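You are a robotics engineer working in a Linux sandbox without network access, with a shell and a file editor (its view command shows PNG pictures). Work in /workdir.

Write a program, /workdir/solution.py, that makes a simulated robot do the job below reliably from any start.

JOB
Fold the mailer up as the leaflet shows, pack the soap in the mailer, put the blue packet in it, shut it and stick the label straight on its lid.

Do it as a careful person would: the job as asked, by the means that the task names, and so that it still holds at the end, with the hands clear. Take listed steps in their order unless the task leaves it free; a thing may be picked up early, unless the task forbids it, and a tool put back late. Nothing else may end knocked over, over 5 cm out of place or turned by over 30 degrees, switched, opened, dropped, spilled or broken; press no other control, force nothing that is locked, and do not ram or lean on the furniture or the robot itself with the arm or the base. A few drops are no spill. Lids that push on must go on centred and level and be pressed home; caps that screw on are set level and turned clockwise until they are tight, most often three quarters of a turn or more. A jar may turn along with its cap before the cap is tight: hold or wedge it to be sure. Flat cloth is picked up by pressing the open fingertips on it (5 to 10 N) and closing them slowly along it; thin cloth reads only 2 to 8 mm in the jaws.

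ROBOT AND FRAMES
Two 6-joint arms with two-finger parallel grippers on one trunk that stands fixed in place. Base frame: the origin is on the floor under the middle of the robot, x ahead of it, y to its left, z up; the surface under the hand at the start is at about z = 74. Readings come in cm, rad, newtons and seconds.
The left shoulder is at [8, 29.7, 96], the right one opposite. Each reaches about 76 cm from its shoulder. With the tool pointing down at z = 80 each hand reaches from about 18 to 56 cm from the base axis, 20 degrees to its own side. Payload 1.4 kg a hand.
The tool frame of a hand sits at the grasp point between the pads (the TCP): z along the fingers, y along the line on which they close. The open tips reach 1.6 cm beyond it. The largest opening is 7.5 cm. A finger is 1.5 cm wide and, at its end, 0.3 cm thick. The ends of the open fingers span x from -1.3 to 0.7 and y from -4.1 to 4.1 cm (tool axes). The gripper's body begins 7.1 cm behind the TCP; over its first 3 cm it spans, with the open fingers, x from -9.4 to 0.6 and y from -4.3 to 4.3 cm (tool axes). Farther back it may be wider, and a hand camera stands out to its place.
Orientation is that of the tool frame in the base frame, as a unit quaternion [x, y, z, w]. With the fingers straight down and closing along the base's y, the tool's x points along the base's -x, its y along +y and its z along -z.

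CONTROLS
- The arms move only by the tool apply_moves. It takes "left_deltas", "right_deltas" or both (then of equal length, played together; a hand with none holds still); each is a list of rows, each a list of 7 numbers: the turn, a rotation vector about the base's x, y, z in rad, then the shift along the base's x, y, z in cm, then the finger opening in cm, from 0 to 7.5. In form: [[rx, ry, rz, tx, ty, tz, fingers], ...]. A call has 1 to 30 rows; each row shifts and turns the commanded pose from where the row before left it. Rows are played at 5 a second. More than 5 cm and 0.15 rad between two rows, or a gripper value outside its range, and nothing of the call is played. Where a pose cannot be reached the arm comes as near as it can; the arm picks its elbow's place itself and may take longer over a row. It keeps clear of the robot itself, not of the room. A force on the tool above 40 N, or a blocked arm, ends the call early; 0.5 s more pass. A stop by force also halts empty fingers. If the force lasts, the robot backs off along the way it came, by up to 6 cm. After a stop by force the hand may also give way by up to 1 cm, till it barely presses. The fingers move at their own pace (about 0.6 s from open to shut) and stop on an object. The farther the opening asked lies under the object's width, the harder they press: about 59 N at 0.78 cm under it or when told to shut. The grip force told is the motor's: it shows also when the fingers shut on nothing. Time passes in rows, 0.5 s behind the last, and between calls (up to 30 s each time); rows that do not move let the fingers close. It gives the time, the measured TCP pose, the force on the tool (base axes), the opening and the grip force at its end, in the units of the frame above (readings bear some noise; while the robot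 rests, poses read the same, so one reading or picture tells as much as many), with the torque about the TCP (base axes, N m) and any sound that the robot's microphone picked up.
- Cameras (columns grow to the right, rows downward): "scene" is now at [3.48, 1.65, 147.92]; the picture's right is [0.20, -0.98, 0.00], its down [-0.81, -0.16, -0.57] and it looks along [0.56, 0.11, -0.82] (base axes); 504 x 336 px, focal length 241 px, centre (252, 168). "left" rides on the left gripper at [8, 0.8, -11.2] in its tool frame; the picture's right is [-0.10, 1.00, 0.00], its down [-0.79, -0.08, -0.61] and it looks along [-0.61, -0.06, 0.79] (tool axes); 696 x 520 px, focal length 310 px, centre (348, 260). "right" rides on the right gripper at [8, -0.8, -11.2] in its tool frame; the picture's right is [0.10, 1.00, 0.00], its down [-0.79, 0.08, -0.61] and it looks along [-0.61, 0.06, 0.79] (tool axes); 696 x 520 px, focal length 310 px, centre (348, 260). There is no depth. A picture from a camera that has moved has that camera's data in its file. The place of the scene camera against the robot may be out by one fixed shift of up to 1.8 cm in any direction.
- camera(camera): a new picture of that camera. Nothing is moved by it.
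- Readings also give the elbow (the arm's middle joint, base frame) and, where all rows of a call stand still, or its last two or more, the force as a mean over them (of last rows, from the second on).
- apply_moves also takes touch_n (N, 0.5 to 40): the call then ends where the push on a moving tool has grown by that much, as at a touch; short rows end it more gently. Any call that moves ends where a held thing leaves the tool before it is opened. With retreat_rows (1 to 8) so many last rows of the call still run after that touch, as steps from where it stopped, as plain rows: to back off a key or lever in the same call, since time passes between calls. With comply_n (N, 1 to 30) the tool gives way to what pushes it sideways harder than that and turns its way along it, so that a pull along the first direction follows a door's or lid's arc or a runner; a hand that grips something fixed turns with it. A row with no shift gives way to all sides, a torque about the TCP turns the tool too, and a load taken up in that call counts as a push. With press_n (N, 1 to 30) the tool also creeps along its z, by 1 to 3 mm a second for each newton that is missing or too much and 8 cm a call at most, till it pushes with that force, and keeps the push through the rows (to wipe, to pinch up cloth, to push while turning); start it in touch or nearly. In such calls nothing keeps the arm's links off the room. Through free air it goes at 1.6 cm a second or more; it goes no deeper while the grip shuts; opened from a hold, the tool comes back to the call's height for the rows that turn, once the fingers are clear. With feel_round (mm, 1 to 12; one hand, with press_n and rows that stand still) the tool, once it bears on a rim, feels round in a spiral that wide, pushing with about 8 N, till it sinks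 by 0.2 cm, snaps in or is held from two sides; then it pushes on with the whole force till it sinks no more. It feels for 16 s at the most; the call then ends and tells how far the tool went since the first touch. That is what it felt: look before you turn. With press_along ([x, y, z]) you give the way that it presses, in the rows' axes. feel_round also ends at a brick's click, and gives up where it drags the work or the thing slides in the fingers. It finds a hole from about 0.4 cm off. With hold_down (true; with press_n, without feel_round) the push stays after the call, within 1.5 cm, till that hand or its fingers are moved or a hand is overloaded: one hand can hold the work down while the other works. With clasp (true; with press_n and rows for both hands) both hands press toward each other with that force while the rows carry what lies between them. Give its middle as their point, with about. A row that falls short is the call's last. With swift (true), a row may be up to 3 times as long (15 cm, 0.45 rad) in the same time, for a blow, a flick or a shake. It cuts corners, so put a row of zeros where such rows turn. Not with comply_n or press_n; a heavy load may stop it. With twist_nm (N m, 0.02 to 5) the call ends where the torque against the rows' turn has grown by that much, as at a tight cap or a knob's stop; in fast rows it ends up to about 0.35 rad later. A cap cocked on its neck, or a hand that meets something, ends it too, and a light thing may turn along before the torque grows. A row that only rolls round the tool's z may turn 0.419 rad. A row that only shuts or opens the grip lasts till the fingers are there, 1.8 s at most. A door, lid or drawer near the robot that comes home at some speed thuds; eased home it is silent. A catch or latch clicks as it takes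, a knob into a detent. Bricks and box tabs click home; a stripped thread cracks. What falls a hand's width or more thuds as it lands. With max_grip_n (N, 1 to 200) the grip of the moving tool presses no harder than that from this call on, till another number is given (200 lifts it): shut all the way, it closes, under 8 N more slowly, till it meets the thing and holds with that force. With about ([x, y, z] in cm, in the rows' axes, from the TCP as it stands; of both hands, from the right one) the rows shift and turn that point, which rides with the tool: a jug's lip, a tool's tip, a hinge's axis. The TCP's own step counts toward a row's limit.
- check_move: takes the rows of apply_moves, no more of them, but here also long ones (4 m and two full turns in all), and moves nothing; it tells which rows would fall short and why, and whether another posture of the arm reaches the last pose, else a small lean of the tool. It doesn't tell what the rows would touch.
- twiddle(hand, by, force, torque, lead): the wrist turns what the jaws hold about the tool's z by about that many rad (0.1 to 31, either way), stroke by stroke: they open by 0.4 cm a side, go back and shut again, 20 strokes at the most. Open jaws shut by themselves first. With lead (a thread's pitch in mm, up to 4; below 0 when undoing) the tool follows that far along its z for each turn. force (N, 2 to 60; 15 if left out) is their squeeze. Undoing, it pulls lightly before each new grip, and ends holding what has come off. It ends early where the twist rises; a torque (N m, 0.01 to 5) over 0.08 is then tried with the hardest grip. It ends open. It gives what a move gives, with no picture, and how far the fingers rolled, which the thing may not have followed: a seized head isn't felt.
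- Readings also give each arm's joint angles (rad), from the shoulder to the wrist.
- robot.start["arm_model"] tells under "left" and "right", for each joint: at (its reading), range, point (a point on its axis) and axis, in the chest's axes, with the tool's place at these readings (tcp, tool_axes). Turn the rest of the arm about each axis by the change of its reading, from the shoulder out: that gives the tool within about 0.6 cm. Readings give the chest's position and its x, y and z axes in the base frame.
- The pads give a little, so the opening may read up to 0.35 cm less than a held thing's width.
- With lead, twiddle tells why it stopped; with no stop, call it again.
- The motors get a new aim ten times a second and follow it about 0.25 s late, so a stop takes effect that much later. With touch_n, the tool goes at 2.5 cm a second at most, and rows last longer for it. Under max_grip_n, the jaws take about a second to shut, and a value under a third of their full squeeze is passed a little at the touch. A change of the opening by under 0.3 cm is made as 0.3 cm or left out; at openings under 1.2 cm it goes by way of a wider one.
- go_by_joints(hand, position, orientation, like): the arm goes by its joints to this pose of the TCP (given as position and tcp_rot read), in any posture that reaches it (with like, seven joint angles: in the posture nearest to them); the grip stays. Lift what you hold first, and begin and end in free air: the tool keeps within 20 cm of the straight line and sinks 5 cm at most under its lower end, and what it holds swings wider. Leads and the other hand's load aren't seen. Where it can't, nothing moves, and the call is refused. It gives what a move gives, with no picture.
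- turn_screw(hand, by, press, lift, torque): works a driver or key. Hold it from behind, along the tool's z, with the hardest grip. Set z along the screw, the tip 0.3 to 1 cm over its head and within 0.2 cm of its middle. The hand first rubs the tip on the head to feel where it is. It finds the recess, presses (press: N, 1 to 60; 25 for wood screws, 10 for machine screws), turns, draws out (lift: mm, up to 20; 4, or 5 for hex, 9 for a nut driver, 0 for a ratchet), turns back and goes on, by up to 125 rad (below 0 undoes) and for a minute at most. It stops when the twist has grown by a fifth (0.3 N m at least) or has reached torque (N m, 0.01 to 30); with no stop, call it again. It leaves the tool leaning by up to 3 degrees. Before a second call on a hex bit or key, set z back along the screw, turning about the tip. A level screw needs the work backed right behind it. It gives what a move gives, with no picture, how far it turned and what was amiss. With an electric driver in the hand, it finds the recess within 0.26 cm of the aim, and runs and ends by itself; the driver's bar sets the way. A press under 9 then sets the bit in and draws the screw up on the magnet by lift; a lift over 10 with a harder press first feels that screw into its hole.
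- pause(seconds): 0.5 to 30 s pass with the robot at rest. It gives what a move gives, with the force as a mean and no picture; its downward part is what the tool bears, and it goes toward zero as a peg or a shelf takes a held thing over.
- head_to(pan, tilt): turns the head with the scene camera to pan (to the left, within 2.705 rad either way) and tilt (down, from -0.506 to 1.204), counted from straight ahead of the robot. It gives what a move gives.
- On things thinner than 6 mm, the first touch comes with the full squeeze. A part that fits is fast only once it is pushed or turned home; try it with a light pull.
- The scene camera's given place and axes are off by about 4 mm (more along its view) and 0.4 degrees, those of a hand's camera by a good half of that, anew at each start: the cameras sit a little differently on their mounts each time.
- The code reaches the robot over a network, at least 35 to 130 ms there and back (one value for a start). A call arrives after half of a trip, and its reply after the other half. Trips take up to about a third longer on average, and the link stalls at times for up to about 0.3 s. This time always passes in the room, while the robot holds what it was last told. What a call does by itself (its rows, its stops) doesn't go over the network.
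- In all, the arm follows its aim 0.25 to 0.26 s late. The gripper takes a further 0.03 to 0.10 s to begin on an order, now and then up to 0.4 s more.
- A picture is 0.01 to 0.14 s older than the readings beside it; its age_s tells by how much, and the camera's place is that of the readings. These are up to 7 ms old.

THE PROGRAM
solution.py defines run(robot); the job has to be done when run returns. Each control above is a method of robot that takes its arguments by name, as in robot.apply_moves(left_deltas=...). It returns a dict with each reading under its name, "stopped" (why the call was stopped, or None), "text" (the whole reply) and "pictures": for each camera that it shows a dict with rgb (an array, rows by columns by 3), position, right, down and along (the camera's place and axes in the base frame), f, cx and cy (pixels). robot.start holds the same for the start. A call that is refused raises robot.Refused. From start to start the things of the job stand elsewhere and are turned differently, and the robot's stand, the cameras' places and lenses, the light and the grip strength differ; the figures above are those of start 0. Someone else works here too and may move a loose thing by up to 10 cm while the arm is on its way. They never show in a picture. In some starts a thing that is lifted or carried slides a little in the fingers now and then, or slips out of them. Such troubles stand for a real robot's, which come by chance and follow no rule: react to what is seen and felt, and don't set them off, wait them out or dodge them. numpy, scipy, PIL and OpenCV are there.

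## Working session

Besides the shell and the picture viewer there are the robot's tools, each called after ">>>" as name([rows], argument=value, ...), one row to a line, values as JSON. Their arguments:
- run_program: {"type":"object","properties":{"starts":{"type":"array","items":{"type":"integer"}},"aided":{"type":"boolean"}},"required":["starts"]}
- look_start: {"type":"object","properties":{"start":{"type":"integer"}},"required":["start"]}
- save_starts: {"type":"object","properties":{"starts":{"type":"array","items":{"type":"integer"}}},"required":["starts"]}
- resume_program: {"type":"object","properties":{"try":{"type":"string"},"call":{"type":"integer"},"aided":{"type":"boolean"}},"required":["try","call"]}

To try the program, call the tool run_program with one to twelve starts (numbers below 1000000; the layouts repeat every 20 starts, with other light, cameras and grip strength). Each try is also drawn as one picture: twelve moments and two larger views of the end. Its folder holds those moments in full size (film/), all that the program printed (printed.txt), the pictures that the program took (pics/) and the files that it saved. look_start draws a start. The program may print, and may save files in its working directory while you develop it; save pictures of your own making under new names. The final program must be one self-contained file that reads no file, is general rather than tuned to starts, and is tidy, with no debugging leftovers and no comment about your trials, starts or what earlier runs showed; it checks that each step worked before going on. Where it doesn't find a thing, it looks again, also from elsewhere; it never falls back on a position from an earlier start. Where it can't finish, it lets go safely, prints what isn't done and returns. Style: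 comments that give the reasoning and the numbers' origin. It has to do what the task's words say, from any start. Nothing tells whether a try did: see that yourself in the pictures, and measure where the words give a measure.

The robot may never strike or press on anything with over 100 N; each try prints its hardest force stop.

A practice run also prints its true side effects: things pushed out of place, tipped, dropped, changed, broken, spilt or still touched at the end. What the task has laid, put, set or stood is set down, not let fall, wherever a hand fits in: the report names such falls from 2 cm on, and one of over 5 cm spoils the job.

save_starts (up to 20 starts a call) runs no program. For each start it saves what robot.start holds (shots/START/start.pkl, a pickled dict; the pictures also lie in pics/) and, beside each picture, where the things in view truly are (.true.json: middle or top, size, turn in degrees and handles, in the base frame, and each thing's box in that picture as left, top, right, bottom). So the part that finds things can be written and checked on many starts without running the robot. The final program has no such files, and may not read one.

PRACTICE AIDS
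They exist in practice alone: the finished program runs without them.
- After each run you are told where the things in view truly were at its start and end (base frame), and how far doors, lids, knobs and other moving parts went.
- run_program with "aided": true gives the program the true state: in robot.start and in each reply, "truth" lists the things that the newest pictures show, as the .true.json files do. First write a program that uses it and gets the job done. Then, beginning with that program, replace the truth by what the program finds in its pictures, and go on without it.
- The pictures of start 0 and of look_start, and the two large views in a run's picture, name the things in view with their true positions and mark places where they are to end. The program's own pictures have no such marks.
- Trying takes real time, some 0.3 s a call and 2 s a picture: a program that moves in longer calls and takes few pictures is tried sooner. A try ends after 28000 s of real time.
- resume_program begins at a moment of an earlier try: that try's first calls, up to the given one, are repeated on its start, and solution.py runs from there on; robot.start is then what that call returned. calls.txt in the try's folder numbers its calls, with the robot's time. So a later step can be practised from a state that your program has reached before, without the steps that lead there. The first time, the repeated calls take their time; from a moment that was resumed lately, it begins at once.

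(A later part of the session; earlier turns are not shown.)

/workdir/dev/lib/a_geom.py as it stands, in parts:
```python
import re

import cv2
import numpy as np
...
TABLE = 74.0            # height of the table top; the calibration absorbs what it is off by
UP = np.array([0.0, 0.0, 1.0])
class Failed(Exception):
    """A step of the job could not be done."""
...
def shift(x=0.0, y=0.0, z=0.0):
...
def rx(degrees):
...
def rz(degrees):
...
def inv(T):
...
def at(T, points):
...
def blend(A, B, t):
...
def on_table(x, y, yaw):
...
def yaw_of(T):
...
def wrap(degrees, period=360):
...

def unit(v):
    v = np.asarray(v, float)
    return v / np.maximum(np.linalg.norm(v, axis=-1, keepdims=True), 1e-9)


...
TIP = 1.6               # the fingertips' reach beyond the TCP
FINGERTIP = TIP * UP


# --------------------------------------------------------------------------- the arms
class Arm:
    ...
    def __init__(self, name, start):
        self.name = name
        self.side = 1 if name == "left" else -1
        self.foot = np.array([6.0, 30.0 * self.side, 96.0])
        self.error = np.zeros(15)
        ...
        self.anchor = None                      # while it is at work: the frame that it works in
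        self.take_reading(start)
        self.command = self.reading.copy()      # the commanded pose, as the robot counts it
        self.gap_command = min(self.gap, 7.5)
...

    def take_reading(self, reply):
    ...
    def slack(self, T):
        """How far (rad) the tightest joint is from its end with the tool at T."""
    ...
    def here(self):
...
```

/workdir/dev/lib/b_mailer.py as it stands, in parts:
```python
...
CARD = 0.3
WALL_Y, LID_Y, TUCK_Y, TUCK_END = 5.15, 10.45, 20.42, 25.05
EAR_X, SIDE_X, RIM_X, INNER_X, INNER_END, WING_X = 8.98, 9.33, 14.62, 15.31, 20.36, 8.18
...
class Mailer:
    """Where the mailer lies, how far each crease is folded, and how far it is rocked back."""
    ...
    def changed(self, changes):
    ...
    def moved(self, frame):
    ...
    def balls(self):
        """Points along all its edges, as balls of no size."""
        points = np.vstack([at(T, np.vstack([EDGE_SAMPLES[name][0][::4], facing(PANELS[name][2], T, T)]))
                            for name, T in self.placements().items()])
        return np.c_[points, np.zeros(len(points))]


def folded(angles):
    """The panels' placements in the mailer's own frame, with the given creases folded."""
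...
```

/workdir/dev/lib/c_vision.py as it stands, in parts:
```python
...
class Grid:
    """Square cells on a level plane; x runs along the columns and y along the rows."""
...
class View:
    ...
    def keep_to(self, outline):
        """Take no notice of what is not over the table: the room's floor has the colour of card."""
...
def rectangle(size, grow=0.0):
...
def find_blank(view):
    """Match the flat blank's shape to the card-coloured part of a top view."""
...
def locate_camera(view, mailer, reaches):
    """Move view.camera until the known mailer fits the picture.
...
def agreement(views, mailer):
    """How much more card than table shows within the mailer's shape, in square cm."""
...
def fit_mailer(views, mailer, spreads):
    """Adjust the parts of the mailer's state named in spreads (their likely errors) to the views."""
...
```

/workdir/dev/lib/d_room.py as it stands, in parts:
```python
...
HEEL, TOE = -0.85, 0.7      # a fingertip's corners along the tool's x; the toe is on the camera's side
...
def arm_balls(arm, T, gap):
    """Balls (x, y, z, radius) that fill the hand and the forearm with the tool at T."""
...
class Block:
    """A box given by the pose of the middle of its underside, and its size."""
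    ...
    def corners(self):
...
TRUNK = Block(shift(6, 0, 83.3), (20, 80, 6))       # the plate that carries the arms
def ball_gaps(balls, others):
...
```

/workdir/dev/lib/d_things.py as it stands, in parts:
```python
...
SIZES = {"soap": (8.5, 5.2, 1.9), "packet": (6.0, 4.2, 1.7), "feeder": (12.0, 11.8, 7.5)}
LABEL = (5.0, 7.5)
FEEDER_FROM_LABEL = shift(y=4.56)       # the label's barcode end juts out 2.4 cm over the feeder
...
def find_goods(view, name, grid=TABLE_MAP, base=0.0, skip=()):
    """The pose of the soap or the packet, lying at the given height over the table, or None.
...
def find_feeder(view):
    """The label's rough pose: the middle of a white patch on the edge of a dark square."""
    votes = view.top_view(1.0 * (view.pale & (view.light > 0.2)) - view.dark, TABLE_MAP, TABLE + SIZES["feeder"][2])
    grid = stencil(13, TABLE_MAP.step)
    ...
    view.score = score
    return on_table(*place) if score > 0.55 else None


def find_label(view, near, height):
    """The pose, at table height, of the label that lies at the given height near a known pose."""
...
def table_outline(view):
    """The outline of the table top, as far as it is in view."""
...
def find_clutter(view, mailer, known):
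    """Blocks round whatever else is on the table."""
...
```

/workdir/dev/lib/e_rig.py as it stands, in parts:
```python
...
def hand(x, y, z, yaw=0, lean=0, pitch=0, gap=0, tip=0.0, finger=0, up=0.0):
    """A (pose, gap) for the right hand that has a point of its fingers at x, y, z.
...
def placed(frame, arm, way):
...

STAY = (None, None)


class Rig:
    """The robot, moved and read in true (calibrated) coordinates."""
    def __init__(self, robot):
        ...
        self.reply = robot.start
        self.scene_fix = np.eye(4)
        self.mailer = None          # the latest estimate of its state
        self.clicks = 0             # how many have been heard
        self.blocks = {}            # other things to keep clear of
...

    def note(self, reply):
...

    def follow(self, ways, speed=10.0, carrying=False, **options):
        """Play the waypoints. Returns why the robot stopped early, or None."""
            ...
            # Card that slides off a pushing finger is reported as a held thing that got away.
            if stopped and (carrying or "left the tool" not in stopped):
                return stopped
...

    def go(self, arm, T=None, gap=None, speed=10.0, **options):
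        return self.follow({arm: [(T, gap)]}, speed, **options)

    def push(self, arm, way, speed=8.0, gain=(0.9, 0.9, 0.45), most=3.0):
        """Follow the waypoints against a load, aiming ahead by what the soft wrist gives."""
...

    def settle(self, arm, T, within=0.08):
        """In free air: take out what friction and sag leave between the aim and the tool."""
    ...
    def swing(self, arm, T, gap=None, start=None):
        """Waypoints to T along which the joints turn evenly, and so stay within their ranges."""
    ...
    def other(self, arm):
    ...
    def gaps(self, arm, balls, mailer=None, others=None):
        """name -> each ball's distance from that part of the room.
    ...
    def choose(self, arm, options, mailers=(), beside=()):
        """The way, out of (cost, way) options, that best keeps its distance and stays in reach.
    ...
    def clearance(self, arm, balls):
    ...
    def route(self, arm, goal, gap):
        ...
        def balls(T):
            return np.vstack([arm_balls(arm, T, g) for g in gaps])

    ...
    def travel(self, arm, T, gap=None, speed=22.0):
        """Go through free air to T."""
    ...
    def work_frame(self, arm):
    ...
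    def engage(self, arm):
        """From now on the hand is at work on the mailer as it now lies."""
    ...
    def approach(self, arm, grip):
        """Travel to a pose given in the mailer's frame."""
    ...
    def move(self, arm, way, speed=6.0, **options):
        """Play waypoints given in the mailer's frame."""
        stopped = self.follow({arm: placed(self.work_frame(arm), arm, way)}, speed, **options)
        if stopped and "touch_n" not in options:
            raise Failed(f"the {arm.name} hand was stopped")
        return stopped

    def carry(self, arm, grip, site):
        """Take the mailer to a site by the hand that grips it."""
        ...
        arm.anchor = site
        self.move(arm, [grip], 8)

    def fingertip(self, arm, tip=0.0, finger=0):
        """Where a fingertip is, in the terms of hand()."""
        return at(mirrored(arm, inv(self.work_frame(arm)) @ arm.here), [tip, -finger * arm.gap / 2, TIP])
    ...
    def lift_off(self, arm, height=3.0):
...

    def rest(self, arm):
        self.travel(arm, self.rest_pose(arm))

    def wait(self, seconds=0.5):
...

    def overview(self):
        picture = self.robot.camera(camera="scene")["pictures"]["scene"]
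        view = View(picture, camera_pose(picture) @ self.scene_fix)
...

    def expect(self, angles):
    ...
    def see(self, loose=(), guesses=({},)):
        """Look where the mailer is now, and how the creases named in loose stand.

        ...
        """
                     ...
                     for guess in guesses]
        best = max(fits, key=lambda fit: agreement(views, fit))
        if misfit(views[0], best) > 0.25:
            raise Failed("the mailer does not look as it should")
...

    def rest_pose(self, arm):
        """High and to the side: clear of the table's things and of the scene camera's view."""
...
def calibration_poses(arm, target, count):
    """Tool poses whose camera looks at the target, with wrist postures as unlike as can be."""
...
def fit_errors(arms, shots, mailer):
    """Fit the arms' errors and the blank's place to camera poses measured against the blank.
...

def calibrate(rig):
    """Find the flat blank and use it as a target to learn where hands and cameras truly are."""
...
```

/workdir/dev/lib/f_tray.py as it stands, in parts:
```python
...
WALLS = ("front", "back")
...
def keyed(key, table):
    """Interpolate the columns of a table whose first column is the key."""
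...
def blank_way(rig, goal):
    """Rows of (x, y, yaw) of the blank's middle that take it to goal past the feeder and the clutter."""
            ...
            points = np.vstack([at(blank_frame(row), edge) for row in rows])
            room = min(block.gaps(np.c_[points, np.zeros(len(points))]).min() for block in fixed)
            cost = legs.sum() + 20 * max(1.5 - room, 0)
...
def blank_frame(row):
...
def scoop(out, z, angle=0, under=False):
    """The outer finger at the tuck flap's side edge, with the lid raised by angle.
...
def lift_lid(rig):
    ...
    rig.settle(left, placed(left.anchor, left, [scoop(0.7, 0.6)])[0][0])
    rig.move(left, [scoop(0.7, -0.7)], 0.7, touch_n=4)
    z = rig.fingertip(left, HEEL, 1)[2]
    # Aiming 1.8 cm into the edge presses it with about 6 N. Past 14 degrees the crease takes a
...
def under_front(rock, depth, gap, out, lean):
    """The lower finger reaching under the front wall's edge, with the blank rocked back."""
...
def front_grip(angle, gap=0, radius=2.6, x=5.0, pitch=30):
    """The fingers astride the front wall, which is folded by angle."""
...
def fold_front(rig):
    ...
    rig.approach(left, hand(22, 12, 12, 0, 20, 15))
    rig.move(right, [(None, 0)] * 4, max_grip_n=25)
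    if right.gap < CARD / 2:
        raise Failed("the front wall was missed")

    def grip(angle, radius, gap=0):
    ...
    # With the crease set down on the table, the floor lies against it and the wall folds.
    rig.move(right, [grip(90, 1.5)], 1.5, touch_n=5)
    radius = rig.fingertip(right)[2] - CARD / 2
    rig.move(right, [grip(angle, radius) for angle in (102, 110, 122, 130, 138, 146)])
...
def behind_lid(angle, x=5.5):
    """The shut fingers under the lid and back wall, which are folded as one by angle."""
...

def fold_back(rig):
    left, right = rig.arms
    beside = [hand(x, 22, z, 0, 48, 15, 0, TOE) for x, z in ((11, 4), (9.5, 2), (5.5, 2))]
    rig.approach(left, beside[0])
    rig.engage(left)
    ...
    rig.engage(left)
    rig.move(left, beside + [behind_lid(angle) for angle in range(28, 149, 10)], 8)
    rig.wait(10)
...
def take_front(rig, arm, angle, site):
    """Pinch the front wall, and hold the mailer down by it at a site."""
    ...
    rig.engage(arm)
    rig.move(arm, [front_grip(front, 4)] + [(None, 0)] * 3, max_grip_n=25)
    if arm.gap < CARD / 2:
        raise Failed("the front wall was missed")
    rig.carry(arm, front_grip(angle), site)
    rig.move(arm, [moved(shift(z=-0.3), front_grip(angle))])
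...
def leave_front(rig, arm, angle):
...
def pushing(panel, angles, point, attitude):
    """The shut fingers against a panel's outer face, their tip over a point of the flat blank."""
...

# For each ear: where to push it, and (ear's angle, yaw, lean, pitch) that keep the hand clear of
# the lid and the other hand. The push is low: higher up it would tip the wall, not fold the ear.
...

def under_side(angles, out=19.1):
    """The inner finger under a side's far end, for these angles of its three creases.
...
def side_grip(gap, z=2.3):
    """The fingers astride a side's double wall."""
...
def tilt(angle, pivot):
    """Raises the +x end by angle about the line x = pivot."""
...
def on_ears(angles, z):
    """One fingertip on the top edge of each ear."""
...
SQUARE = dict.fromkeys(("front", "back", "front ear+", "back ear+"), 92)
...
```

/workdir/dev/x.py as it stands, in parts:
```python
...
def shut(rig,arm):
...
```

View /workdir/v/leaf.png

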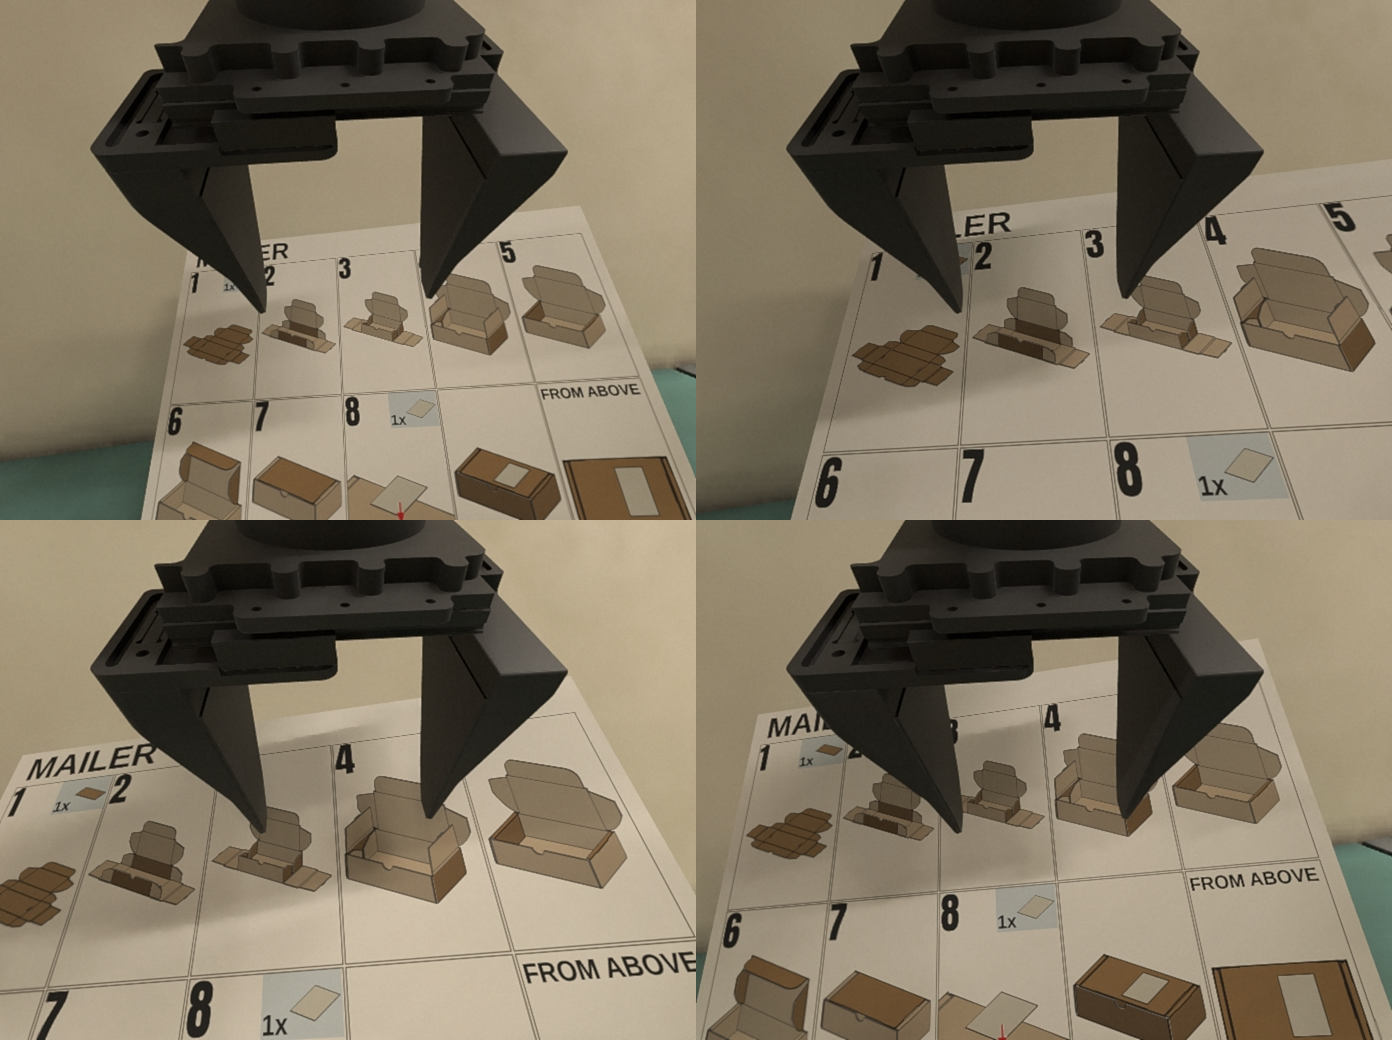

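View /workdir/v/s.png

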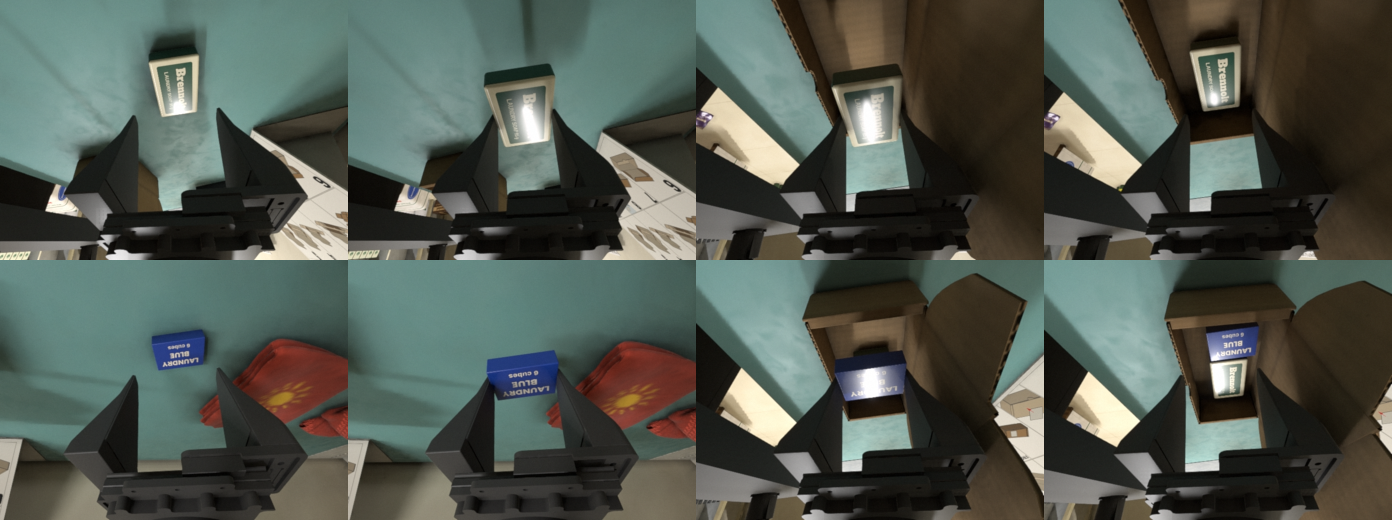

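```bash
cd /workdir && cat > dev/lib/g_pack.py <<'EOF'
# --------------------------------------------------------------------------- packing

# For each of the goods: its place in the mailer, which leaves 1 cm to spare beside the lid's
# wings, and the direction and the width across which it is gripped.
GOODS = {"soap": (shift(2.55, 0.2, CARD), 90, 5.2), "packet": (shift(-4.6, 0.2, CARD) @ rz(90), 0, 6.0)}
GENTLE = 7.5        # newtons: holds a light carton without denting it


def look_for(rig, name):
    """Find the soap, the packet or the feeder from the head, turning it if need be."""
    skip = [block for other, block in rig.blocks.items() if other != name and other not in GOODS]
    for pan in PANS:
        view = rig.overview(pan)
        place = find_feeder(view) if name == "feeder" else find_goods(view, name, skip=skip)
        if place is not None:
            rig.blocks[name] = Block(place, SIZES[name])
            return
    raise Failed(f"the {name} is not in sight")


def carrying_ways(name, place, goals):
    """(cost, way) options: the hand before and at the thing's place, and over and at a goal."""
    _, across, width = GOODS[name]
    ways = []
    for yaw, pitch, lean in product((across, across + 180), range(-30, 46, 15), range(-10, 11, 5)):
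        z = 0.45 + 0.8 * abs(np.sin(np.radians(pitch))) + width / 2 * abs(np.sin(np.radians(lean)))
        G = hand(0, 0, z, yaw, lean, pitch)[0]
        ways += [(0.02 * abs(pitch - 10) + 0.08 * abs(lean),
                  [(place @ G @ shift(z=-6), 7.5), (place @ G, 7.5),
                   (shift(z=7.5) @ goal @ G, width + 0.6), (goal @ G, width + 0.6)]) for goal in goals]
    return ways


def draw_near(rig, name, place):
    """Draw a thing that is too far away to be gripped toward the arm, under a fingertip."""
    arm = rig.left
    toward = unit((arm.foot - place[:3, 3]) * [1, 1, 0])
    yaw, top = np.degrees(np.arctan2(toward[1], toward[0])) + 90, at(place, SIZES[name][2] * UP)
    way = rig.choose(arm, [
        (0.03 * pitch, [moved(shift(*offset), hand(*top, yaw, 0, pitch, 0, TOE))
                        for offset in (3 * UP, 0.3 * UP, 10 * toward + 0.3 * UP)]) for pitch in range(20, 70, 5)])
    rig.travel(arm, *way[0])
    rig.go(arm, *way[1], speed=6)
    rig.follow({arm: [STAY] * 5 + way[2:]}, 4, press_n=3, press_along=[0, 0, -1])
    rig.lift_off(arm)
    return shift(*9 * toward) @ place


def pick_up(rig, name, goals):
    """Take one of the goods with a grip that suits one of the goals. Returns the hand's pose there."""
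    arm, width = rig.left, GOODS[name][2]
    place = rig.blocks.pop(name).frame
    for _ in range(5):
        try:
            (before, _), (grip, _), _, (goal, _) = rig.choose(arm, carrying_ways(name, place, goals))
        except Failed:
            place = draw_near(rig, name, place)
            continue
        rig.travel(arm, before, 7.5)
        seen = find_goods(rig.look(arm), name, Grid(place[:2, 3], (16, 16), 0.25))
        if seen is None:
            raise Failed(f"the {name} is no longer there")
        change = seen @ rz(wrap(yaw_of(inv(place) @ seen), 180) - yaw_of(inv(place) @ seen)) @ inv(place)
        if alike(place, change @ place, 1.5, 10):
            break
        place = change @ place
    else:
        raise Failed(f"the {name} cannot be got at")
    rig.settle(arm, change @ blend(before, grip, 0.5))
    if rig.feel(arm, change @ grip, 6, 2.5):
        raise Failed(f"a finger came down on the {name}")
    rig.follow({arm: [(None, 0)] * 10}, max_grip_n=GENTLE)
    if abs(arm.gap - width) > 0.7:
        raise Failed(f"the {name} was missed")
    arm.load = at(inv(change @ grip), Block(seen, SIZES[name]).corners())
    rig.go(arm, change @ blend(before, grip, 0.4))
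    return goal


def set_down(rig, name, goal):
    """Lower what the left hand carries until it stands, and let go."""
    arm, width = rig.left, GOODS[name][2]
    if abs(arm.gap - width) > 0.7:
        arm.load = NO_LOAD
        raise Failed(f"the {name} slipped out of the fingers")
    rig.feel(arm, shift(z=-0.5) @ goal, 4, 2.5)
    rig.follow({arm: [(None, width + 0.6)] * 2})
    arm.load = NO_LOAD
    rig.go(arm, shift(z=7.5) @ goal)


def is_packed(rig, view, name):
    frame = rig.mailer.frame
    seen = find_goods(view, name, Grid(frame[:2, 3], (12, 12), 0.25), CARD)
    return seen is not None and bool(np.all(np.abs(at(inv(frame), seen[:3, 3])[:2]) < (7.5, 4)))


def pack(rig, name):
    left = rig.left
    rig.rest(left)
    frame = rig.see(["lid"]).frame
    if is_packed(rig, rig.overview(), name):
        return
    look_for(rig, name)
    goal = inv(frame) @ pick_up(rig, name, [frame @ GOODS[name][0] @ rz(yaw) for yaw in (0, 180)])
    rig.travel(left, shift(z=7.5) @ frame @ goal, speed=15)
    goal = rig.see(["lid"]).frame @ goal
    rig.travel(left, shift(z=7.5) @ goal, speed=15)
    set_down(rig, name, goal)
    if not is_packed(rig, rig.look(left), name):
        raise Failed(f"the {name} is not to be seen in the mailer")


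# --------------------------------------------------------------------------- shutting

def lid_grip(gap=0, out=0):
    """The fingers round the upright lid, coming from the side across the flat wing."""
    return hand(6.3 + out, WALL_Y, 9.3 + 0.5 * out, 90, 0, 72, gap)


def fold_flaps(rig):
    """The right wing and the tuck flap, while the left hand steadies the lid."""
    left, right = rig.arms
    for _ in range(2):
        rig.see(["lid"])
        rig.approach(left, lid_grip(4, 7))
    rig.engage(left)
    rig.move(left, [lid_grip(4)], 8)
    rig.pinch(left, 40, "lid")
    rig.move(left, [moved(shift(z=-0.5), lid_grip())])
    rig.expect(dict(lid=0))
    for flap in ("wing+", "tuck"):
        fold_flap(rig, right, flap, ["lid"])
    rig.move(left, [lid_grip(), STAY, (None, 3), STAY, lid_grip(3, 8)], 8)
    left.anchor = None


def fold_last_wing(rig):
    take_front(rig, rig.right, 90, rig.sites["wing"])
    fold_flap(rig, rig.left, "wing+", ["lid"])
    rig.rest(rig.left)
    rig.carry(rig.right, front_grip(90), rig.sites["shut"])
    leave_front(rig, rig.right, 90)


def wedge(lid, lean, gap, pitch=48, below=2.6):
    """The fingers over the fold of the tuck flap, the rear one this far down the back of the lid."""
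    P = folded(dict(back=90, lid=lid))["lid"]
    return hand(*at(P, [1.5, TUCK_Y - below, 0]), 90, lean, pitch, gap, TOE, 1)


def wedge_entry(lid):
    """The open fingers above that fold, and then astride it."""
    astride = wedge(lid - 4, 20 - min(lid, 50), 3.6, below=2.3)
    return moved(shift(*at(rx(0.5 * lid), [0, 0.5, 4.5])), astride), astride


SHUT = {"lid": 90, "tuck": 90, "wing+": 90, "wing-": 90}


def shut_lid(rig):
    """Hold the tuck flap bent well in, so that it passes inside the front wall, and lower the lid."""
    right = rig.right
    for _ in range(2):
        lid = rig.see(["lid", "tuck"])["lid"]
        rig.approach(right, wedge_entry(lid)[0])
    rig.engage(right)
    rig.move(right, wedge_entry(lid)[1:], 5)
    # A gap of 2.3 cm bends the flap to 140 degrees. Bent more, it would no longer spring out
    # against the front wall, and that is what keeps the lid shut.
    rig.move(right, [wedge(lid, 2 + 18 * k - min(lid, 50), 2.3 + 1.3 * k) for k in (0.75, 0.5, 0.25, 0)],
             5, max_grip_n=40)
    rig.move(right, [wedge(angle, max(2 - angle, -47), 2.3) for angle in range(10, 81, 10) if angle > lid], 5)
    # The hand rolls off the flap about its rear fingertip, and presses the lid home with 20 N.
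    rig.move(right, [wedge(82, -38, 2.9), wedge(82, -28, 3.4, 40), wedge(82, -12, 5, 30), wedge(83, 2, 5, 15),
                     wedge(88, 2, 5, 15)], 5)
    for angle in range(92, 108, 3):
        if right.force[2] < 18:
            rig.move(right, [wedge(angle, 2, 5, 15), STAY], 1)
    rig.wait(5)
    rig.move(right, [moved(shift(z=8), wedge(90, 2, 5, 15))], 5)
    right.anchor = None
    if rig.see(["lid"], [SHUT, dict(lid=55), dict(lid=25)])["lid"] < 82:
        raise Failed("the lid did not stay shut")


# --------------------------------------------------------------------------- the label

LID_TOP = 5.6
ON_LID = shift(1.7, 0.15, LID_TOP)      # the label's middle, as the leaflet's view from above has it
HELD = 1.4                              # how much of its length is between the pads


def label_grip(y, z, slope, skew, gap):
    """The lower fingertip at y, z from the label's near end; the hand points down the label by slope."""
    return moved(shift(0, y - LABEL[1] / 2, z) @ rx(-slope) @ rz(skew), hand(0, 0, 0, 90, -90, 0, gap, 0, -1))


def label_raised(angle, slope, skew, gap=0, radius=LABEL[1] - HELD):
    """The grip on a label that is raised by angle about its far end."""
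    a = np.radians(angle)
    return label_grip(LABEL[1] - radius * np.cos(a), radius * np.sin(a), slope, skew, gap)


def peeling(slope, skew):
    """The ways by which the lower finger hooks the free end, the fingers shut, and the label peels off."""
    c, s = 1.5 * np.cos(np.radians(slope)), 1.5 * np.sin(np.radians(slope))
    return ([label_grip(y, z, slope, skew, 4) for y, z in ((c - 2.5, 1 - s), (c - 1, -s), (c + 0.1, -s), (HELD, 0))],
            [label_grip(HELD, 0.2, slope, skew, gap) for gap in (3, 2, 1, 0, 0, 0, 0)],
            [label_raised(angle, slope, skew, 0, radius)
             for angle, radius in ((14, 6.1), (29, 6.1), (43, 6.2), (52, 6.6), (54, 10))])


def laying(slope, skew):
    """The hand over the lid, with the label's far end down, with all of it down, and drawn away."""
    return [moved(shift(z=2.5), label_raised(slope, slope, skew)), label_raised(slope, slope, skew),
            label_raised(8, slope, skew, 2), label_raised(5, slope, skew, 2, 9), label_raised(24, slope, skew, 2, 12)]


def peel_label(rig):
    """Take the label off the feeder by the end that juts out. Returns the grip's skew."""
    right, height = rig.right, SIZES["feeder"][2]
    for arm in rig.arms:
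        rig.rest(arm)
    look_for(rig, "feeder")
    lid = rig.see().frame @ ON_LID
    label = rig.blocks["feeder"].frame @ inv(FEEDER_FROM_LABEL)
    for _ in range(4):
        options = {(slope, skew): placed(label @ shift(z=height), right, [way[k] for way in peeling(slope, skew)[::2]
                                                                         for k in (0, -1)])
                   + placed(lid, right, laying(LAY_SLOPE, skew))
                   for slope in range(45, 81, 5) for skew in range(-45, 16, 10)}
        feeder = rig.blocks.pop("feeder")       # the fingers have to come close to it
        try:
            chosen = rig.choose(right, [(0.03 * abs(slope - 60) + 0.02 * abs(skew + 15), way)
                                        for (slope, skew), way in options.items()])
        finally:
            rig.blocks["feeder"] = feeder
        slope, skew = next(key for key, way in options.items() if way is chosen)
        rig.travel(right, shift(z=2) @ chosen[0][0], 4)
        before, label = label, find_label(rig.look(right), label, height)
        if label is None:
            raise Failed("the label is not on the feeder")
        feeder.frame = label @ FEEDER_FROM_LABEL
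        if alike(before, label, 1.5, 8):
            break
    right.anchor = label @ shift(z=height)
    hook, pinch, peel = peeling(slope, skew)
    rig.move(right, hook, 3)
    rig.move(right, pinch, 5, max_grip_n=30)
    rig.move(right, peel, 3)
    right.load = at(inv(label_raised(0, 0, skew)[0]), rectangle(LABEL))
    return skew


LAY_SLOPE = 35      # the hand's body then just clears the table


def label_slip(rig, skew):
    """How the label lies in the right hand, against how it should."""
    plane = rig.right.here @ inv(label_raised(0, 0, skew)[0])
    level = shift(z=TABLE)
    for look in (rig.overview, lambda: rig.look(rig.left)):
        view = look()
        view.camera = level @ inv(plane) @ view.camera
        seen = find_label(view, level, -0.2)        # it droops a little
        if seen is not None:
            return np.eye(4) if alike(seen, level, 0.5, 2) else inv(level) @ seen
    rig.right.load = NO_LOAD
    raise Failed("the label is not in the hand")


def dab(rig, arm, T, points):
    """Press the label down at these points of it, with the hand turned as in T, which is at its middle."""
    label = rig.mailer.frame @ ON_LID
    for point in points:
        P = label @ shift(*point) @ inv(label) @ T
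        rig.go(arm, shift(z=1.2) @ P)
        rig.feel(arm, shift(z=-1.2) @ P, 8, 2)
        rig.go(arm, shift(z=1.2) @ P)


def stick_label(rig):
    """Lay the label down from its far end. It clings to the right hand until the left pins it."""
    left, right = rig.arms
    skew = peel_label(rig)
    way = laying(LAY_SLOPE, skew)
    for _ in range(2):
        rig.travel(right, *placed(rig.mailer.frame @ ON_LID, right, way)[0], speed=12)
        label = rig.see().frame @ ON_LID
    middle, pin, waiting = (T for T, _ in rig.choose(left, [
        (0.03 * np.hypot(lean, pitch - 12),
         [moved(P, hand(0, 0, 0, yaw, lean, pitch, 0, TOE)) for P in (
             label @ shift(y=1), label @ shift(y=2.8), shift(0, 5, 6) @ label @ shift(y=2.8))])
        for yaw in range(-180, 180, 20) for lean in range(-30, 31, 15) for pitch in (12, 25, 38, 50)],
        beside=placed(label, right, way[1:])))
    middle = label @ shift(y=-1) @ inv(label) @ middle
    rig.travel(left, waiting, 0)
    right.anchor = label @ inv(label_slip(rig, skew))
    rig.move(right, way[:2] + [label_raised(angle, LAY_SLOPE, skew) for angle in (29, 22, 15, 8)], 2.5)
    dab(rig, left, middle, [(0, 2.8), (0, 1.8)])
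    rig.go(left, shift(z=1.2) @ label @ shift(y=1) @ inv(label) @ middle)
    rig.feel(left, shift(z=-2.4) @ left.aim, 8, 2)
    rig.move(right, [(None, 1), (None, 2), STAY])
    rig.move(right, way[3:], 3)
    right.load, right.anchor = NO_LOAD, None
    rig.engage(left)
    rig.rest(right)
    rig.lift_off(left, 1.2)
    dab(rig, left, middle, [(0, 0), (0, -1.1), (0, -2.2), (1.5, -3.1), (-1.5, -3.1), (-1.5, 3.1), (1.5, 3.1)])
    rig.lift_off(left, 6)


def check_label(rig):
    rig.rest(rig.left)
    label = shift(z=-LID_TOP) @ rig.see(["lid"], [SHUT, dict(lid=55)]).frame @ ON_LID
    seen = find_label(rig.overview(), label, LID_TOP)
    if rig.mailer["lid"] < 82 or seen is None or not alike(seen, label, 1.5, 6):
        raise Failed("the label does not lie straight on the shut lid")


EOF
cat > dev/lib/h_main.py <<'EOF'
# --------------------------------------------------------------------------- laying out the work

def stages():
    """For each stage: where the mailer lies best for the arms on a bare table, how it is folded
    then, and the widest poses of the left and the right hand."""
    walls = dict(front=84, back=82)
    ears = dict.fromkeys(("front", "back", "front ear-", "back ear-", "front ear+", "back ear+"), 90)
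    side = {**ears, "side+": 90, "rim+": 90, "inner+": 90}
    tray = {**side, "side-": 90, "rim-": 90, "inner-": 90}
    pushes = {flap: flap_way(flap, walls if "ear" in flap else tray)[::3] for flap in PUSHES}
    ear_pushes = pushes["front ear+"] + pushes["back ear+"]

    def rolling(angle, pivot):
        return [moved(tilt(angle, pivot), under_side((0, 0, 0), 23)), under_side((60, 0, 0)),
                under_side((92, 60, 20)), side_grip(4, 9)]

    return {
        "lift": ((33.5, 5, -60), {}, [scoop(0.7, 0), scoop(1.5, 1, 0, True), scoop(-1.3, 0, 70, True)],
                 [under_front(25, -2, 4, 1.2, -10), under_front(25, 2.7, 3.8, 0.2, -20)]),
        "walls": ((34.5, 5, -99), dict(front=86), [BESIDE_LID[0], BESIDE_LID[-1], behind_lid(90), behind_lid(148)],
                  [front_grip(angle, 3, 4.2, 4.5, 35) for angle in (90, 146)] + [hand(17.5, 0, CARD, 90, 0, 12, 2.5)]),
        "ears-": ((39, 4, -90), walls, ear_pushes, [front_grip(84, 4)]),
        "ears+": ((39, 4, -90), walls, [front_grip(78, 4), on_ears(SQUARE, 0)], ear_pushes + rolling(13, -20)),
        "side-": ((39, 4, -90), side, rolling(9, -9.5), [side_grip(0)]),
        "pack": ((39, 4, -90), tray, [lid_grip(), lid_grip(4, 8), hand(-2.55, 0, 1, 90, 0, 15, 6)],
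                 [side_grip(4, 9)] + pushes["wing+"] + pushes["tuck"]),
        "wing": ((39, 4, -90), tray, pushes["wing+"], [front_grip(90)]),
        "shut": ((39, 4, -90), tray, [],
                 [front_grip(90), *wedge_entry(0), wedge(50, -47, 2.3), wedge(80, -47, 2.3), wedge(90, 2, 5, 15)]
                 + [moved(ON_LID, grip) for grip in laying(LAY_SLOPE, -15)]),
    }


def over_table(rig, points):
    """How far the outermost of the points is within the table's edge."""
    return min(cv2.pointPolygonTest(rig.table, (float(x), float(y)), True) for x, y, _ in points)


def choose_site(rig, best_place, angles, *grips):
    """The place nearest to the best one at which mailer and hands keep clear of what stands about."""
    edge = at(shift(z=-TABLE), Mailer(0, 0, 0).changed(angles).balls()[:, :3])
    fixed = [block for name, block in rig.blocks.items() if name not in GOODS]

    def rooms(site):
        yield over_table(rig, at(site, rectangle((2 * SIDE_X, 2 * WALL_Y)))) + 1
        balls = np.c_[at(site, edge), np.zeros(len(edge))]
        yield min(block.gaps(balls).min() for block in fixed) - 1
        for arm, way in zip(rig.arms, grips):
            for T, gap in placed(site, arm, way):
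                yield 10 * arm.slack(T)
                balls = arm_balls(arm, T, gap)
                yield min(TRUNK.gaps(balls).min() - 1.5, *(block.gaps(balls).min() - 0.5 for block in fixed))

    offsets = np.array(list(product(range(-8, 9, 1), range(-12, 21, 2), range(-24, 25, 4))))
    costs = np.linalg.norm(offsets * [0.1, 0.05, 0.04], axis=1)
    best, chosen = -np.inf, None
    for k in np.argsort(costs):
        site, room = on_table(*(offsets[k] + best_place)), 1.5
        for each in rooms(site) if room - costs[k] > best else ():
            room = min(room, each)
            if room - costs[k] <= best:
                break
        if room - costs[k] > best:
            best, chosen = room - costs[k], site
    return chosen


def survey(rig):
    """Calibrate, find everything on the table, and decide where each stage is to be done."""
    rig.mailer, rig.blocks = None, {}
    rig.mailer = calibrate(rig)
    view = rig.overview()
    rig.table = table_outline(view)
    for name in ("feeder", *GOODS):
        look_for(rig, name)
    for k, block in enumerate(find_clutter(view, rig.mailer, list(rig.blocks.values()))):
        rig.blocks[f"thing {k + 1}"] = block
    rig.sites = {name: choose_site(rig, *stage) for name, stage in stages().items()}


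def work_area(rig):
    """Balls on all that the mailer and the hands will sweep close over the table."""
    balls = [rig.mailer.moved(blank_frame(row)).balls() for row in blank_way(rig, rig.sites["lift"])[1::2]]
    for name, (_, angles, *grips) in stages().items():
        balls.append(rig.mailer.moved(rig.sites[name]).changed(angles).balls())
        balls += [arm_balls(arm, *grip) for arm, way in zip(rig.arms, grips)
                  for grip in placed(rig.sites[name], arm, way)]
    balls = np.vstack(balls)
    return balls[balls[:, 2] - balls[:, 3] < TABLE + 5]


def make_room(rig):
    """Put the goods aside if they lie where the mailer is to be folded."""
    left = rig.left
    rig.see()
    area = work_area(rig)
    for name in GOODS:
        look_for(rig, name)
        if rig.blocks[name].gaps(area).min() > 2:
            continue
        spots = np.array([(x, y, TABLE, 0) for x in range(22, 53) for y in range(20, 64)
                          if 22 < np.hypot(x - left.foot[0], y - left.foot[1]) < 46])
        room = np.min([ball_gaps(spots, area), [over_table(rig, [spot[:3]]) + 2 for spot in spots]]
                      + [block.gaps(spots) for other, block in rig.blocks.items() if other != name], axis=0)
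        x, y = spots[np.argmax(np.minimum(room, 9) - 0.02 * np.hypot(spots[:, 0] - 36, spots[:, 1] - 32)), :2]
        goal = pick_up(rig, name, [on_table(x, y, yaw) for yaw in range(0, 360, 45)])
        rig.travel(left, shift(z=3.5) @ goal, speed=15)
        set_down(rig, name, goal)
        rig.rest(left)
        look_for(rig, name)


# --------------------------------------------------------------------------- the job

STEPS = (
    ("finding the things", survey),
    ("making room", make_room),
    ("folding the front wall", fold_front),
    ("folding the back wall", fold_back),
    ("folding the left ears", lambda rig: fold_ears(rig, rig.left)),
    ("folding the right ears", lambda rig: fold_ears(rig, rig.right)),
    ("locking the right side", first_side),
    ("locking the left side", second_side),
    ("packing the soap", lambda rig: pack(rig, "soap")),
    ("packing the blue packet", lambda rig: pack(rig, "packet")),
    ("folding the right wing and the tuck flap", fold_flaps),
    ("folding the left wing", fold_last_wing),
    ("shutting the lid", shut_lid),
    ("sticking the label on", stick_label),
    ("making sure of the label", check_label),
)


def let_go(rig):
    """Set down what is carried, free both hands and take them out of the way."""
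    for arm in rig.arms:
        arm.command = arm.reading.copy()
        if len(arm.load):
            rig.feel(arm, shift(z=TABLE + TIP - arm.here[2, 3]) @ arm.here, 4, 2.5)
        if arm.gap > arm.gap_command + CARD / 2:
            rig.follow({arm: [(None, min(arm.gap + 1.5, 7.5))] * 2})
    for arm in rig.arms:
        if arm.anchor is not None or rig.clearance(arm, arm_balls(arm, arm.here, arm.gap)) < 1:
            back = [shift(z=0.3 * d) @ arm.here @ shift(z=-d) for d in range(1, 8)]
            rig.follow({arm: [(T, None) for T in back if arm.slack(T) > 0] + [STAY]}, 5)
        arm.command, arm.anchor, arm.load = arm.reading.copy(), None, NO_LOAD
    for arm in rig.arms:
        try:
            rig.rest(arm)
        except Failed as why:
            print(f"The {arm.name} hand stays where it is: {why}.")


def attempt(rig, name, step):
    for _ in range(4):
        try:
            step(rig)
            return True
        except (Failed, rig.robot.Refused) as why:
            print(f"Trouble in {name}: {why}.")
            let_go(rig)
    return False


def run(robot):
    rig = Rig(robot)
    for k, (name, step) in enumerate(STEPS):
        if not attempt(rig, name, step):
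            print("Not done: " + ", ".join(name for name, _ in STEPS[k:]) + ".")
            return
    print("The mailer is folded, packed, shut and labelled.")
EOF
python3 - <<'EOF'
import re
def sub(f,a,b,n=1):
    s=open(f).read(); assert a in s,(f,a); open(f,'w').write(s.replace(a,b) if n==0 else s.replace(a,b,n))
L='/workdir/dev/lib/'
sub(L+'a_geom.py','import re\n','import re\nfrom itertools import product\n')
sub(L+'a_geom.py','def unit(v):','''def alike(A, B, distance, degrees):
    """Whether two poses on the table are within this distance and this turn of each other."""
    return np.linalg.norm(A[:2, 3] - B[:2, 3]) < distance and abs(yaw_of(inv(A) @ B)) < degrees


def unit(v):''')
sub(L+'a_geom.py','FINGERTIP = TIP * UP\n','FINGERTIP = TIP * UP\nNO_LOAD = np.zeros((0, 3))\n')
sub(L+'a_geom.py','        self.take_reading(start)\n','        self.load = NO_LOAD                     # the corners of what it carries, in the tool\'s frame\n        self.take_reading(start)\n')
sub(L+'d_things.py','''"""The label's rough pose: the middle of a white patch on the edge of a dark square."""''','''"""The feeder's rough pose: a dark square with the white label on its edge."""''')
sub(L+'d_things.py','return on_table(*place) if score > 0.55 else None','return on_table(*place) @ FEEDER_FROM_LABEL if score > 0.55 else None')
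f=L+'e_rig.py'
sub(f,'STAY = (None, None)\n','STAY = (None, None)\nPANS = (0.1, 0.5, -0.35)    # the head\'s usual turn, and those for another look\n')
sub(f,'        self.scene_fix = np.eye(4)\n','        self.scene_fix = np.eye(4)\n        self.pan = None\n')
sub(f,'speed=10.0, carrying=False, **options','speed=10.0, **options')
sub(f,'if stopped and (carrying or "left the tool" not in stopped):','if stopped and "left the tool" not in stopped:')
sub(f,'''    def push(self, arm''','''    def feel(self, arm, T, force, speed):
        """Go toward T until the hand meets something. Returns whether it did.

        The joints' friction can pass for a touch, so only a second stop at the same place counts.
        """
        last = None
        for _ in range(8):
            if not self.go(arm, T, speed=speed, touch_n=force):
                return False
            if last is not None and np.linalg.norm(arm.reading[:3, 3] - last) < 0.15:
                break
            last = arm.reading[:3, 3]
        return True

    def push(self, arm''')
sub(f,'return np.vstack([arm_balls(arm, T, g) for g in gaps])','return np.vstack([arm_balls(arm, T, g) for g in gaps] + [as_balls(at(T, arm.load))])')
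sub(f,'''    def carry(self''','''    def pinch(self, arm, force, what):
        """Shut the fingers on card."""
        self.move(arm, [(None, 0)] * 5, max_grip_n=force)
        if arm.gap < CARD / 2:
            raise Failed(f"the {what} was missed")

    def carry(self''')
sub(f,'''        self.move(arm, [grip], 8)
''','''        self.move(arm, [grip], 8)
        if arm.gap < CARD / 2:
            raise Failed("the mailer slipped out of the fingers")
''')
sub(f,'''    def overview(self):
''','''    def overview(self, pan=PANS[0]):
        if pan != self.pan:
            self.note(self.robot.head_to(pan=pan, tilt=1.05))
            self.pan = pan
''')
sub(f,'''    def rest(self, arm):
        self.travel(arm, self.rest_pose(arm))''','''    def rest(self, arm):
        if not alike(arm.here, self.rest_pose(arm), 4, 15):
            self.travel(arm, self.rest_pose(arm))''')
s=open(f).read(); i=s.index('def calibrate(rig)')
s=s[:i]+'''def sight_blank(rig):
    """A view from the head, and the flat blank as that view has it."""
    for pan in PANS:
        scene = rig.overview(pan)
        scene.keep_to(table_outline(scene))
        blank = find_blank(scene)
        if blank is not None:
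            return scene, fit_mailer([scene], blank, dict(x=1, y=1, yaw=3))
    raise Failed("no flat mailer is in sight")


def calibrate(rig):
    """Find the flat blank and use it as a target to learn where hands and cameras truly are."""
    rig.scene_fix = np.eye(4)
    for arm in rig.arms:
        arm.error = np.zeros(15)
    rig.follow({arm: rig.swing(arm, rig.rest_pose(arm), 0) for arm in rig.arms}, 22)
    scene, first = sight_blank(rig)
    blank, shots = first, []
    for arm in rig.arms:
        for T in calibration_poses(arm, at(blank.frame, [0, 4, 0]), 7):
            rig.follow({arm: rig.swing(arm, T) + [STAY] * 2}, 22)
            view = rig.look(arm)
            weights = locate_camera(view, blank, (40, 25, 12, 5, 3))
            if weights is not None:
                shots.append((arm, view.reading, inv(blank.frame) @ view.camera, weights))
                if sum(shot[0] is arm for shot in shots) == 1:
                    blank, _ = fit_errors(rig.arms, shots, blank)
        rig.follow({arm: rig.swing(arm, rig.rest_pose(arm))}, 22)
    if not alike(sight_blank(rig)[1].frame, first.frame, 0.3, 1):
        raise Failed("the blank was moved during the calibration")
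    blank, misses = fit_errors(rig.arms, shots, blank)
    while misses.max() > 3:         # three times what the arm's own scatter explains
        del shots[misses.argmax()]
        blank, misses = fit_errors(rig.arms, shots, blank)
    if any(sum(shot[0] is arm for shot in shots) < 4 for arm in rig.arms):
        raise Failed("the hands' cameras did not see the blank well")
    told = scene.camera
    locate_camera(scene, blank, (8, 4, 3))
    rig.scene_fix = inv(told) @ scene.camera
    return blank


'''
open(f,'w').write(s)
sub(L+'b_mailer.py','        return np.c_[points, np.zeros(len(points))]\n','        return as_balls(points)\n')
sub(L+'b_mailer.py','"""Points along all its edges, as balls of no size."""','"""Points along all its edges."""')
sub(L+'a_geom.py','def unit(v):','''def as_balls(points):
    """Points as balls (x, y, z, radius) of no size."""
    return np.c_[points, np.zeros(len(points))]


def unit(v):''')
sub(L+'h_main.py','np.c_[at(site, edge), np.zeros(len(edge))]','as_balls(at(site, edge))')
f=L+'f_tray.py'
sub(f,'block.gaps(np.c_[points, np.zeros(len(points))])','block.gaps(as_balls(points))')
sub(f,'''    rig.move(left, [scoop(0.7, -0.7)], 0.7, touch_n=4)
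''','''    rig.feel(left, shift(z=-1.3) @ left.aim, 4, 0.7)
''')
sub(f,'''    rig.move(right, [grip(90, 1.5)], 1.5, touch_n=5)
''','''    rig.feel(right, shift(z=-2.7) @ right.aim, 5, 1.5)
''')
sub(f,'''    rig.move(right, [(None, 0)] * 4, max_grip_n=25)
    if right.gap < CARD / 2:
        raise Failed("the front wall was missed")
''','''    rig.pinch(right, 25, "front wall")
''')
sub(f,'''    rig.move(arm, [front_grip(front, 4)] + [(None, 0)] * 3, max_grip_n=25)
    if arm.gap < CARD / 2:
        raise Failed("the front wall was missed")
''','''    rig.move(arm, [front_grip(front, 4)])
    rig.pinch(arm, 25, "front wall")
''')
sub(f,'''def fold_back(rig):
    left, right = rig.arms
    beside = [hand(x, 22, z, 0, 48, 15, 0, TOE) for x, z in ((11, 4), (9.5, 2), (5.5, 2))]
    rig.approach(left, beside[0])''','''BESIDE_LID = [hand(x, 22, z, 0, 48, 15, 0, TOE) for x, z in ((11, 4), (9.5, 2), (5.5, 2))]


def fold_back(rig):
    left, right = rig.arms
    rig.approach(left, BESIDE_LID[0])''')
sub(f,'rig.move(left, beside + [','rig.move(left, BESIDE_LID + [')
s=open(f).read(); i=s.index('# For each ear: where'); j=s.index('def under_side')
s=s[:i]+'''# For each flap: where to push it, from which side the hand comes, and rows of (flap's angle, yaw,
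# lean, pitch) that keep the hand clear of the lid and of the other hand. The ears are pushed low:
# higher up, the push would tip their wall and not fold them.
PUSHES = {
    "back ear+": ((13.0, 6.5), (3, 0, 2.5), [(-15, 10, 42, 0), (0, 10, 42, 0), (50, 3, 34, 29), (95, -4, 33, 32),
                                            (142, -4, 29, 39)]),
    "front ear+": ((13.0, -6.6), (3, 0, 2.5), [(-15, 34, 33, 21), (0, 34, 33, 21), (50, 33, 18, 21),
                                              (95, 35, 10, 40), (142, 70, 10, 40)]),
    "wing+": ((11.9, 15.3), (3, 0, 1), [(-18, 95, 8, 42), (0, 95, 8, 42), (50, 95, -5, 42), (95, 95, -36, 42),
                                       (142, 85, -55, 42)]),
    "tuck": ((3, 24.1), (1, 0, 2.5), [(-10, 90, -35, 30), (50, 90, -35, 30), (142, 90, -25, 30)]),
}


def flap_way(flap, angles):
    """The fingers' way to a flap and round with it, with the other creases at these angles."""
    point, side, attitudes = PUSHES[flap]
    creases = {name: angles.get(name, 0) for name in (*WALLS, "lid")}
    way = [pushing(flap, {**creases, flap: angle}, point, keyed(angle, attitudes))
           for angle in (attitudes[0][0], *range(0, 150, 18))]
    return [moved(shift(*side), way[0])] + way


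def fold_flap(rig, arm, flap, loose):
    """Fold an ear, a wing or the tuck flap, at this hand's end, while the other hand holds on."""
    name = flap.replace("+", arm.end)
    if rig.mailer[name] > 65:
        return
    rig.approach(arm, flap_way(flap, rig.mailer.state)[0])
    way = flap_way(flap, rig.see(loose).state)
    rig.engage(arm)
    rig.move(arm, way[:3], 7)
    if "ear" in flap:
        rig.move(arm, way[3:], 7)
    else:                       # the longer creases are stiff enough to hold the wrist back
        rig.push(arm, placed(arm.anchor, arm, way[3:]))
    rig.wait(6)
    rig.move(arm, way[:4:-1] + [moved(shift(*1.3 * np.array(PUSHES[flap][1])), way[5])], 8)
    arm.anchor = None
    if rig.see(loose, [{name: 84}, {name: 30}, {}])[name] < 65:
        raise Failed(f"the {flap.strip('+')} did not stay folded")


def fold_ears(rig, arm):
    """Fold in the two ears at this hand's end, while the other hand holds the front wall."""
    holder = rig.other(arm)
    take_front(rig, holder, 84, rig.sites["ears" + arm.end])
    for ear in ("back ear+", "front ear+"):
        fold_flap(rig, arm, ear, ["back"])
    if arm is rig.left:         # else the holder stays for the side wall
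        leave_front(rig, holder, 84)


'''+s[j:]
open(f,'w').write(s)
sub(L+'e_rig.py','''        stopped = self.follow({arm: placed(self.work_frame(arm), arm, way)}, speed, **options)
        if stopped and "touch_n" not in options:
            raise Failed(f"the {arm.name} hand was stopped")
        return stopped
''','''        if self.follow({arm: placed(self.work_frame(arm), arm, way)}, speed, **options):
            raise Failed(f"the {arm.name} hand was stopped")
''')
sub(L+'e_rig.py','''        best = max(fits, key=lambda fit: agreement(views, fit))
''','''        # The first guess is the likeliest; another has to fit better by 3 square cm.
        best = fits[np.argmax([agreement(views, fit) + 3 * (k % len(guesses) == 0) for k, fit in enumerate(fits)])]
''')
EOF
```

```text
(no output)
```

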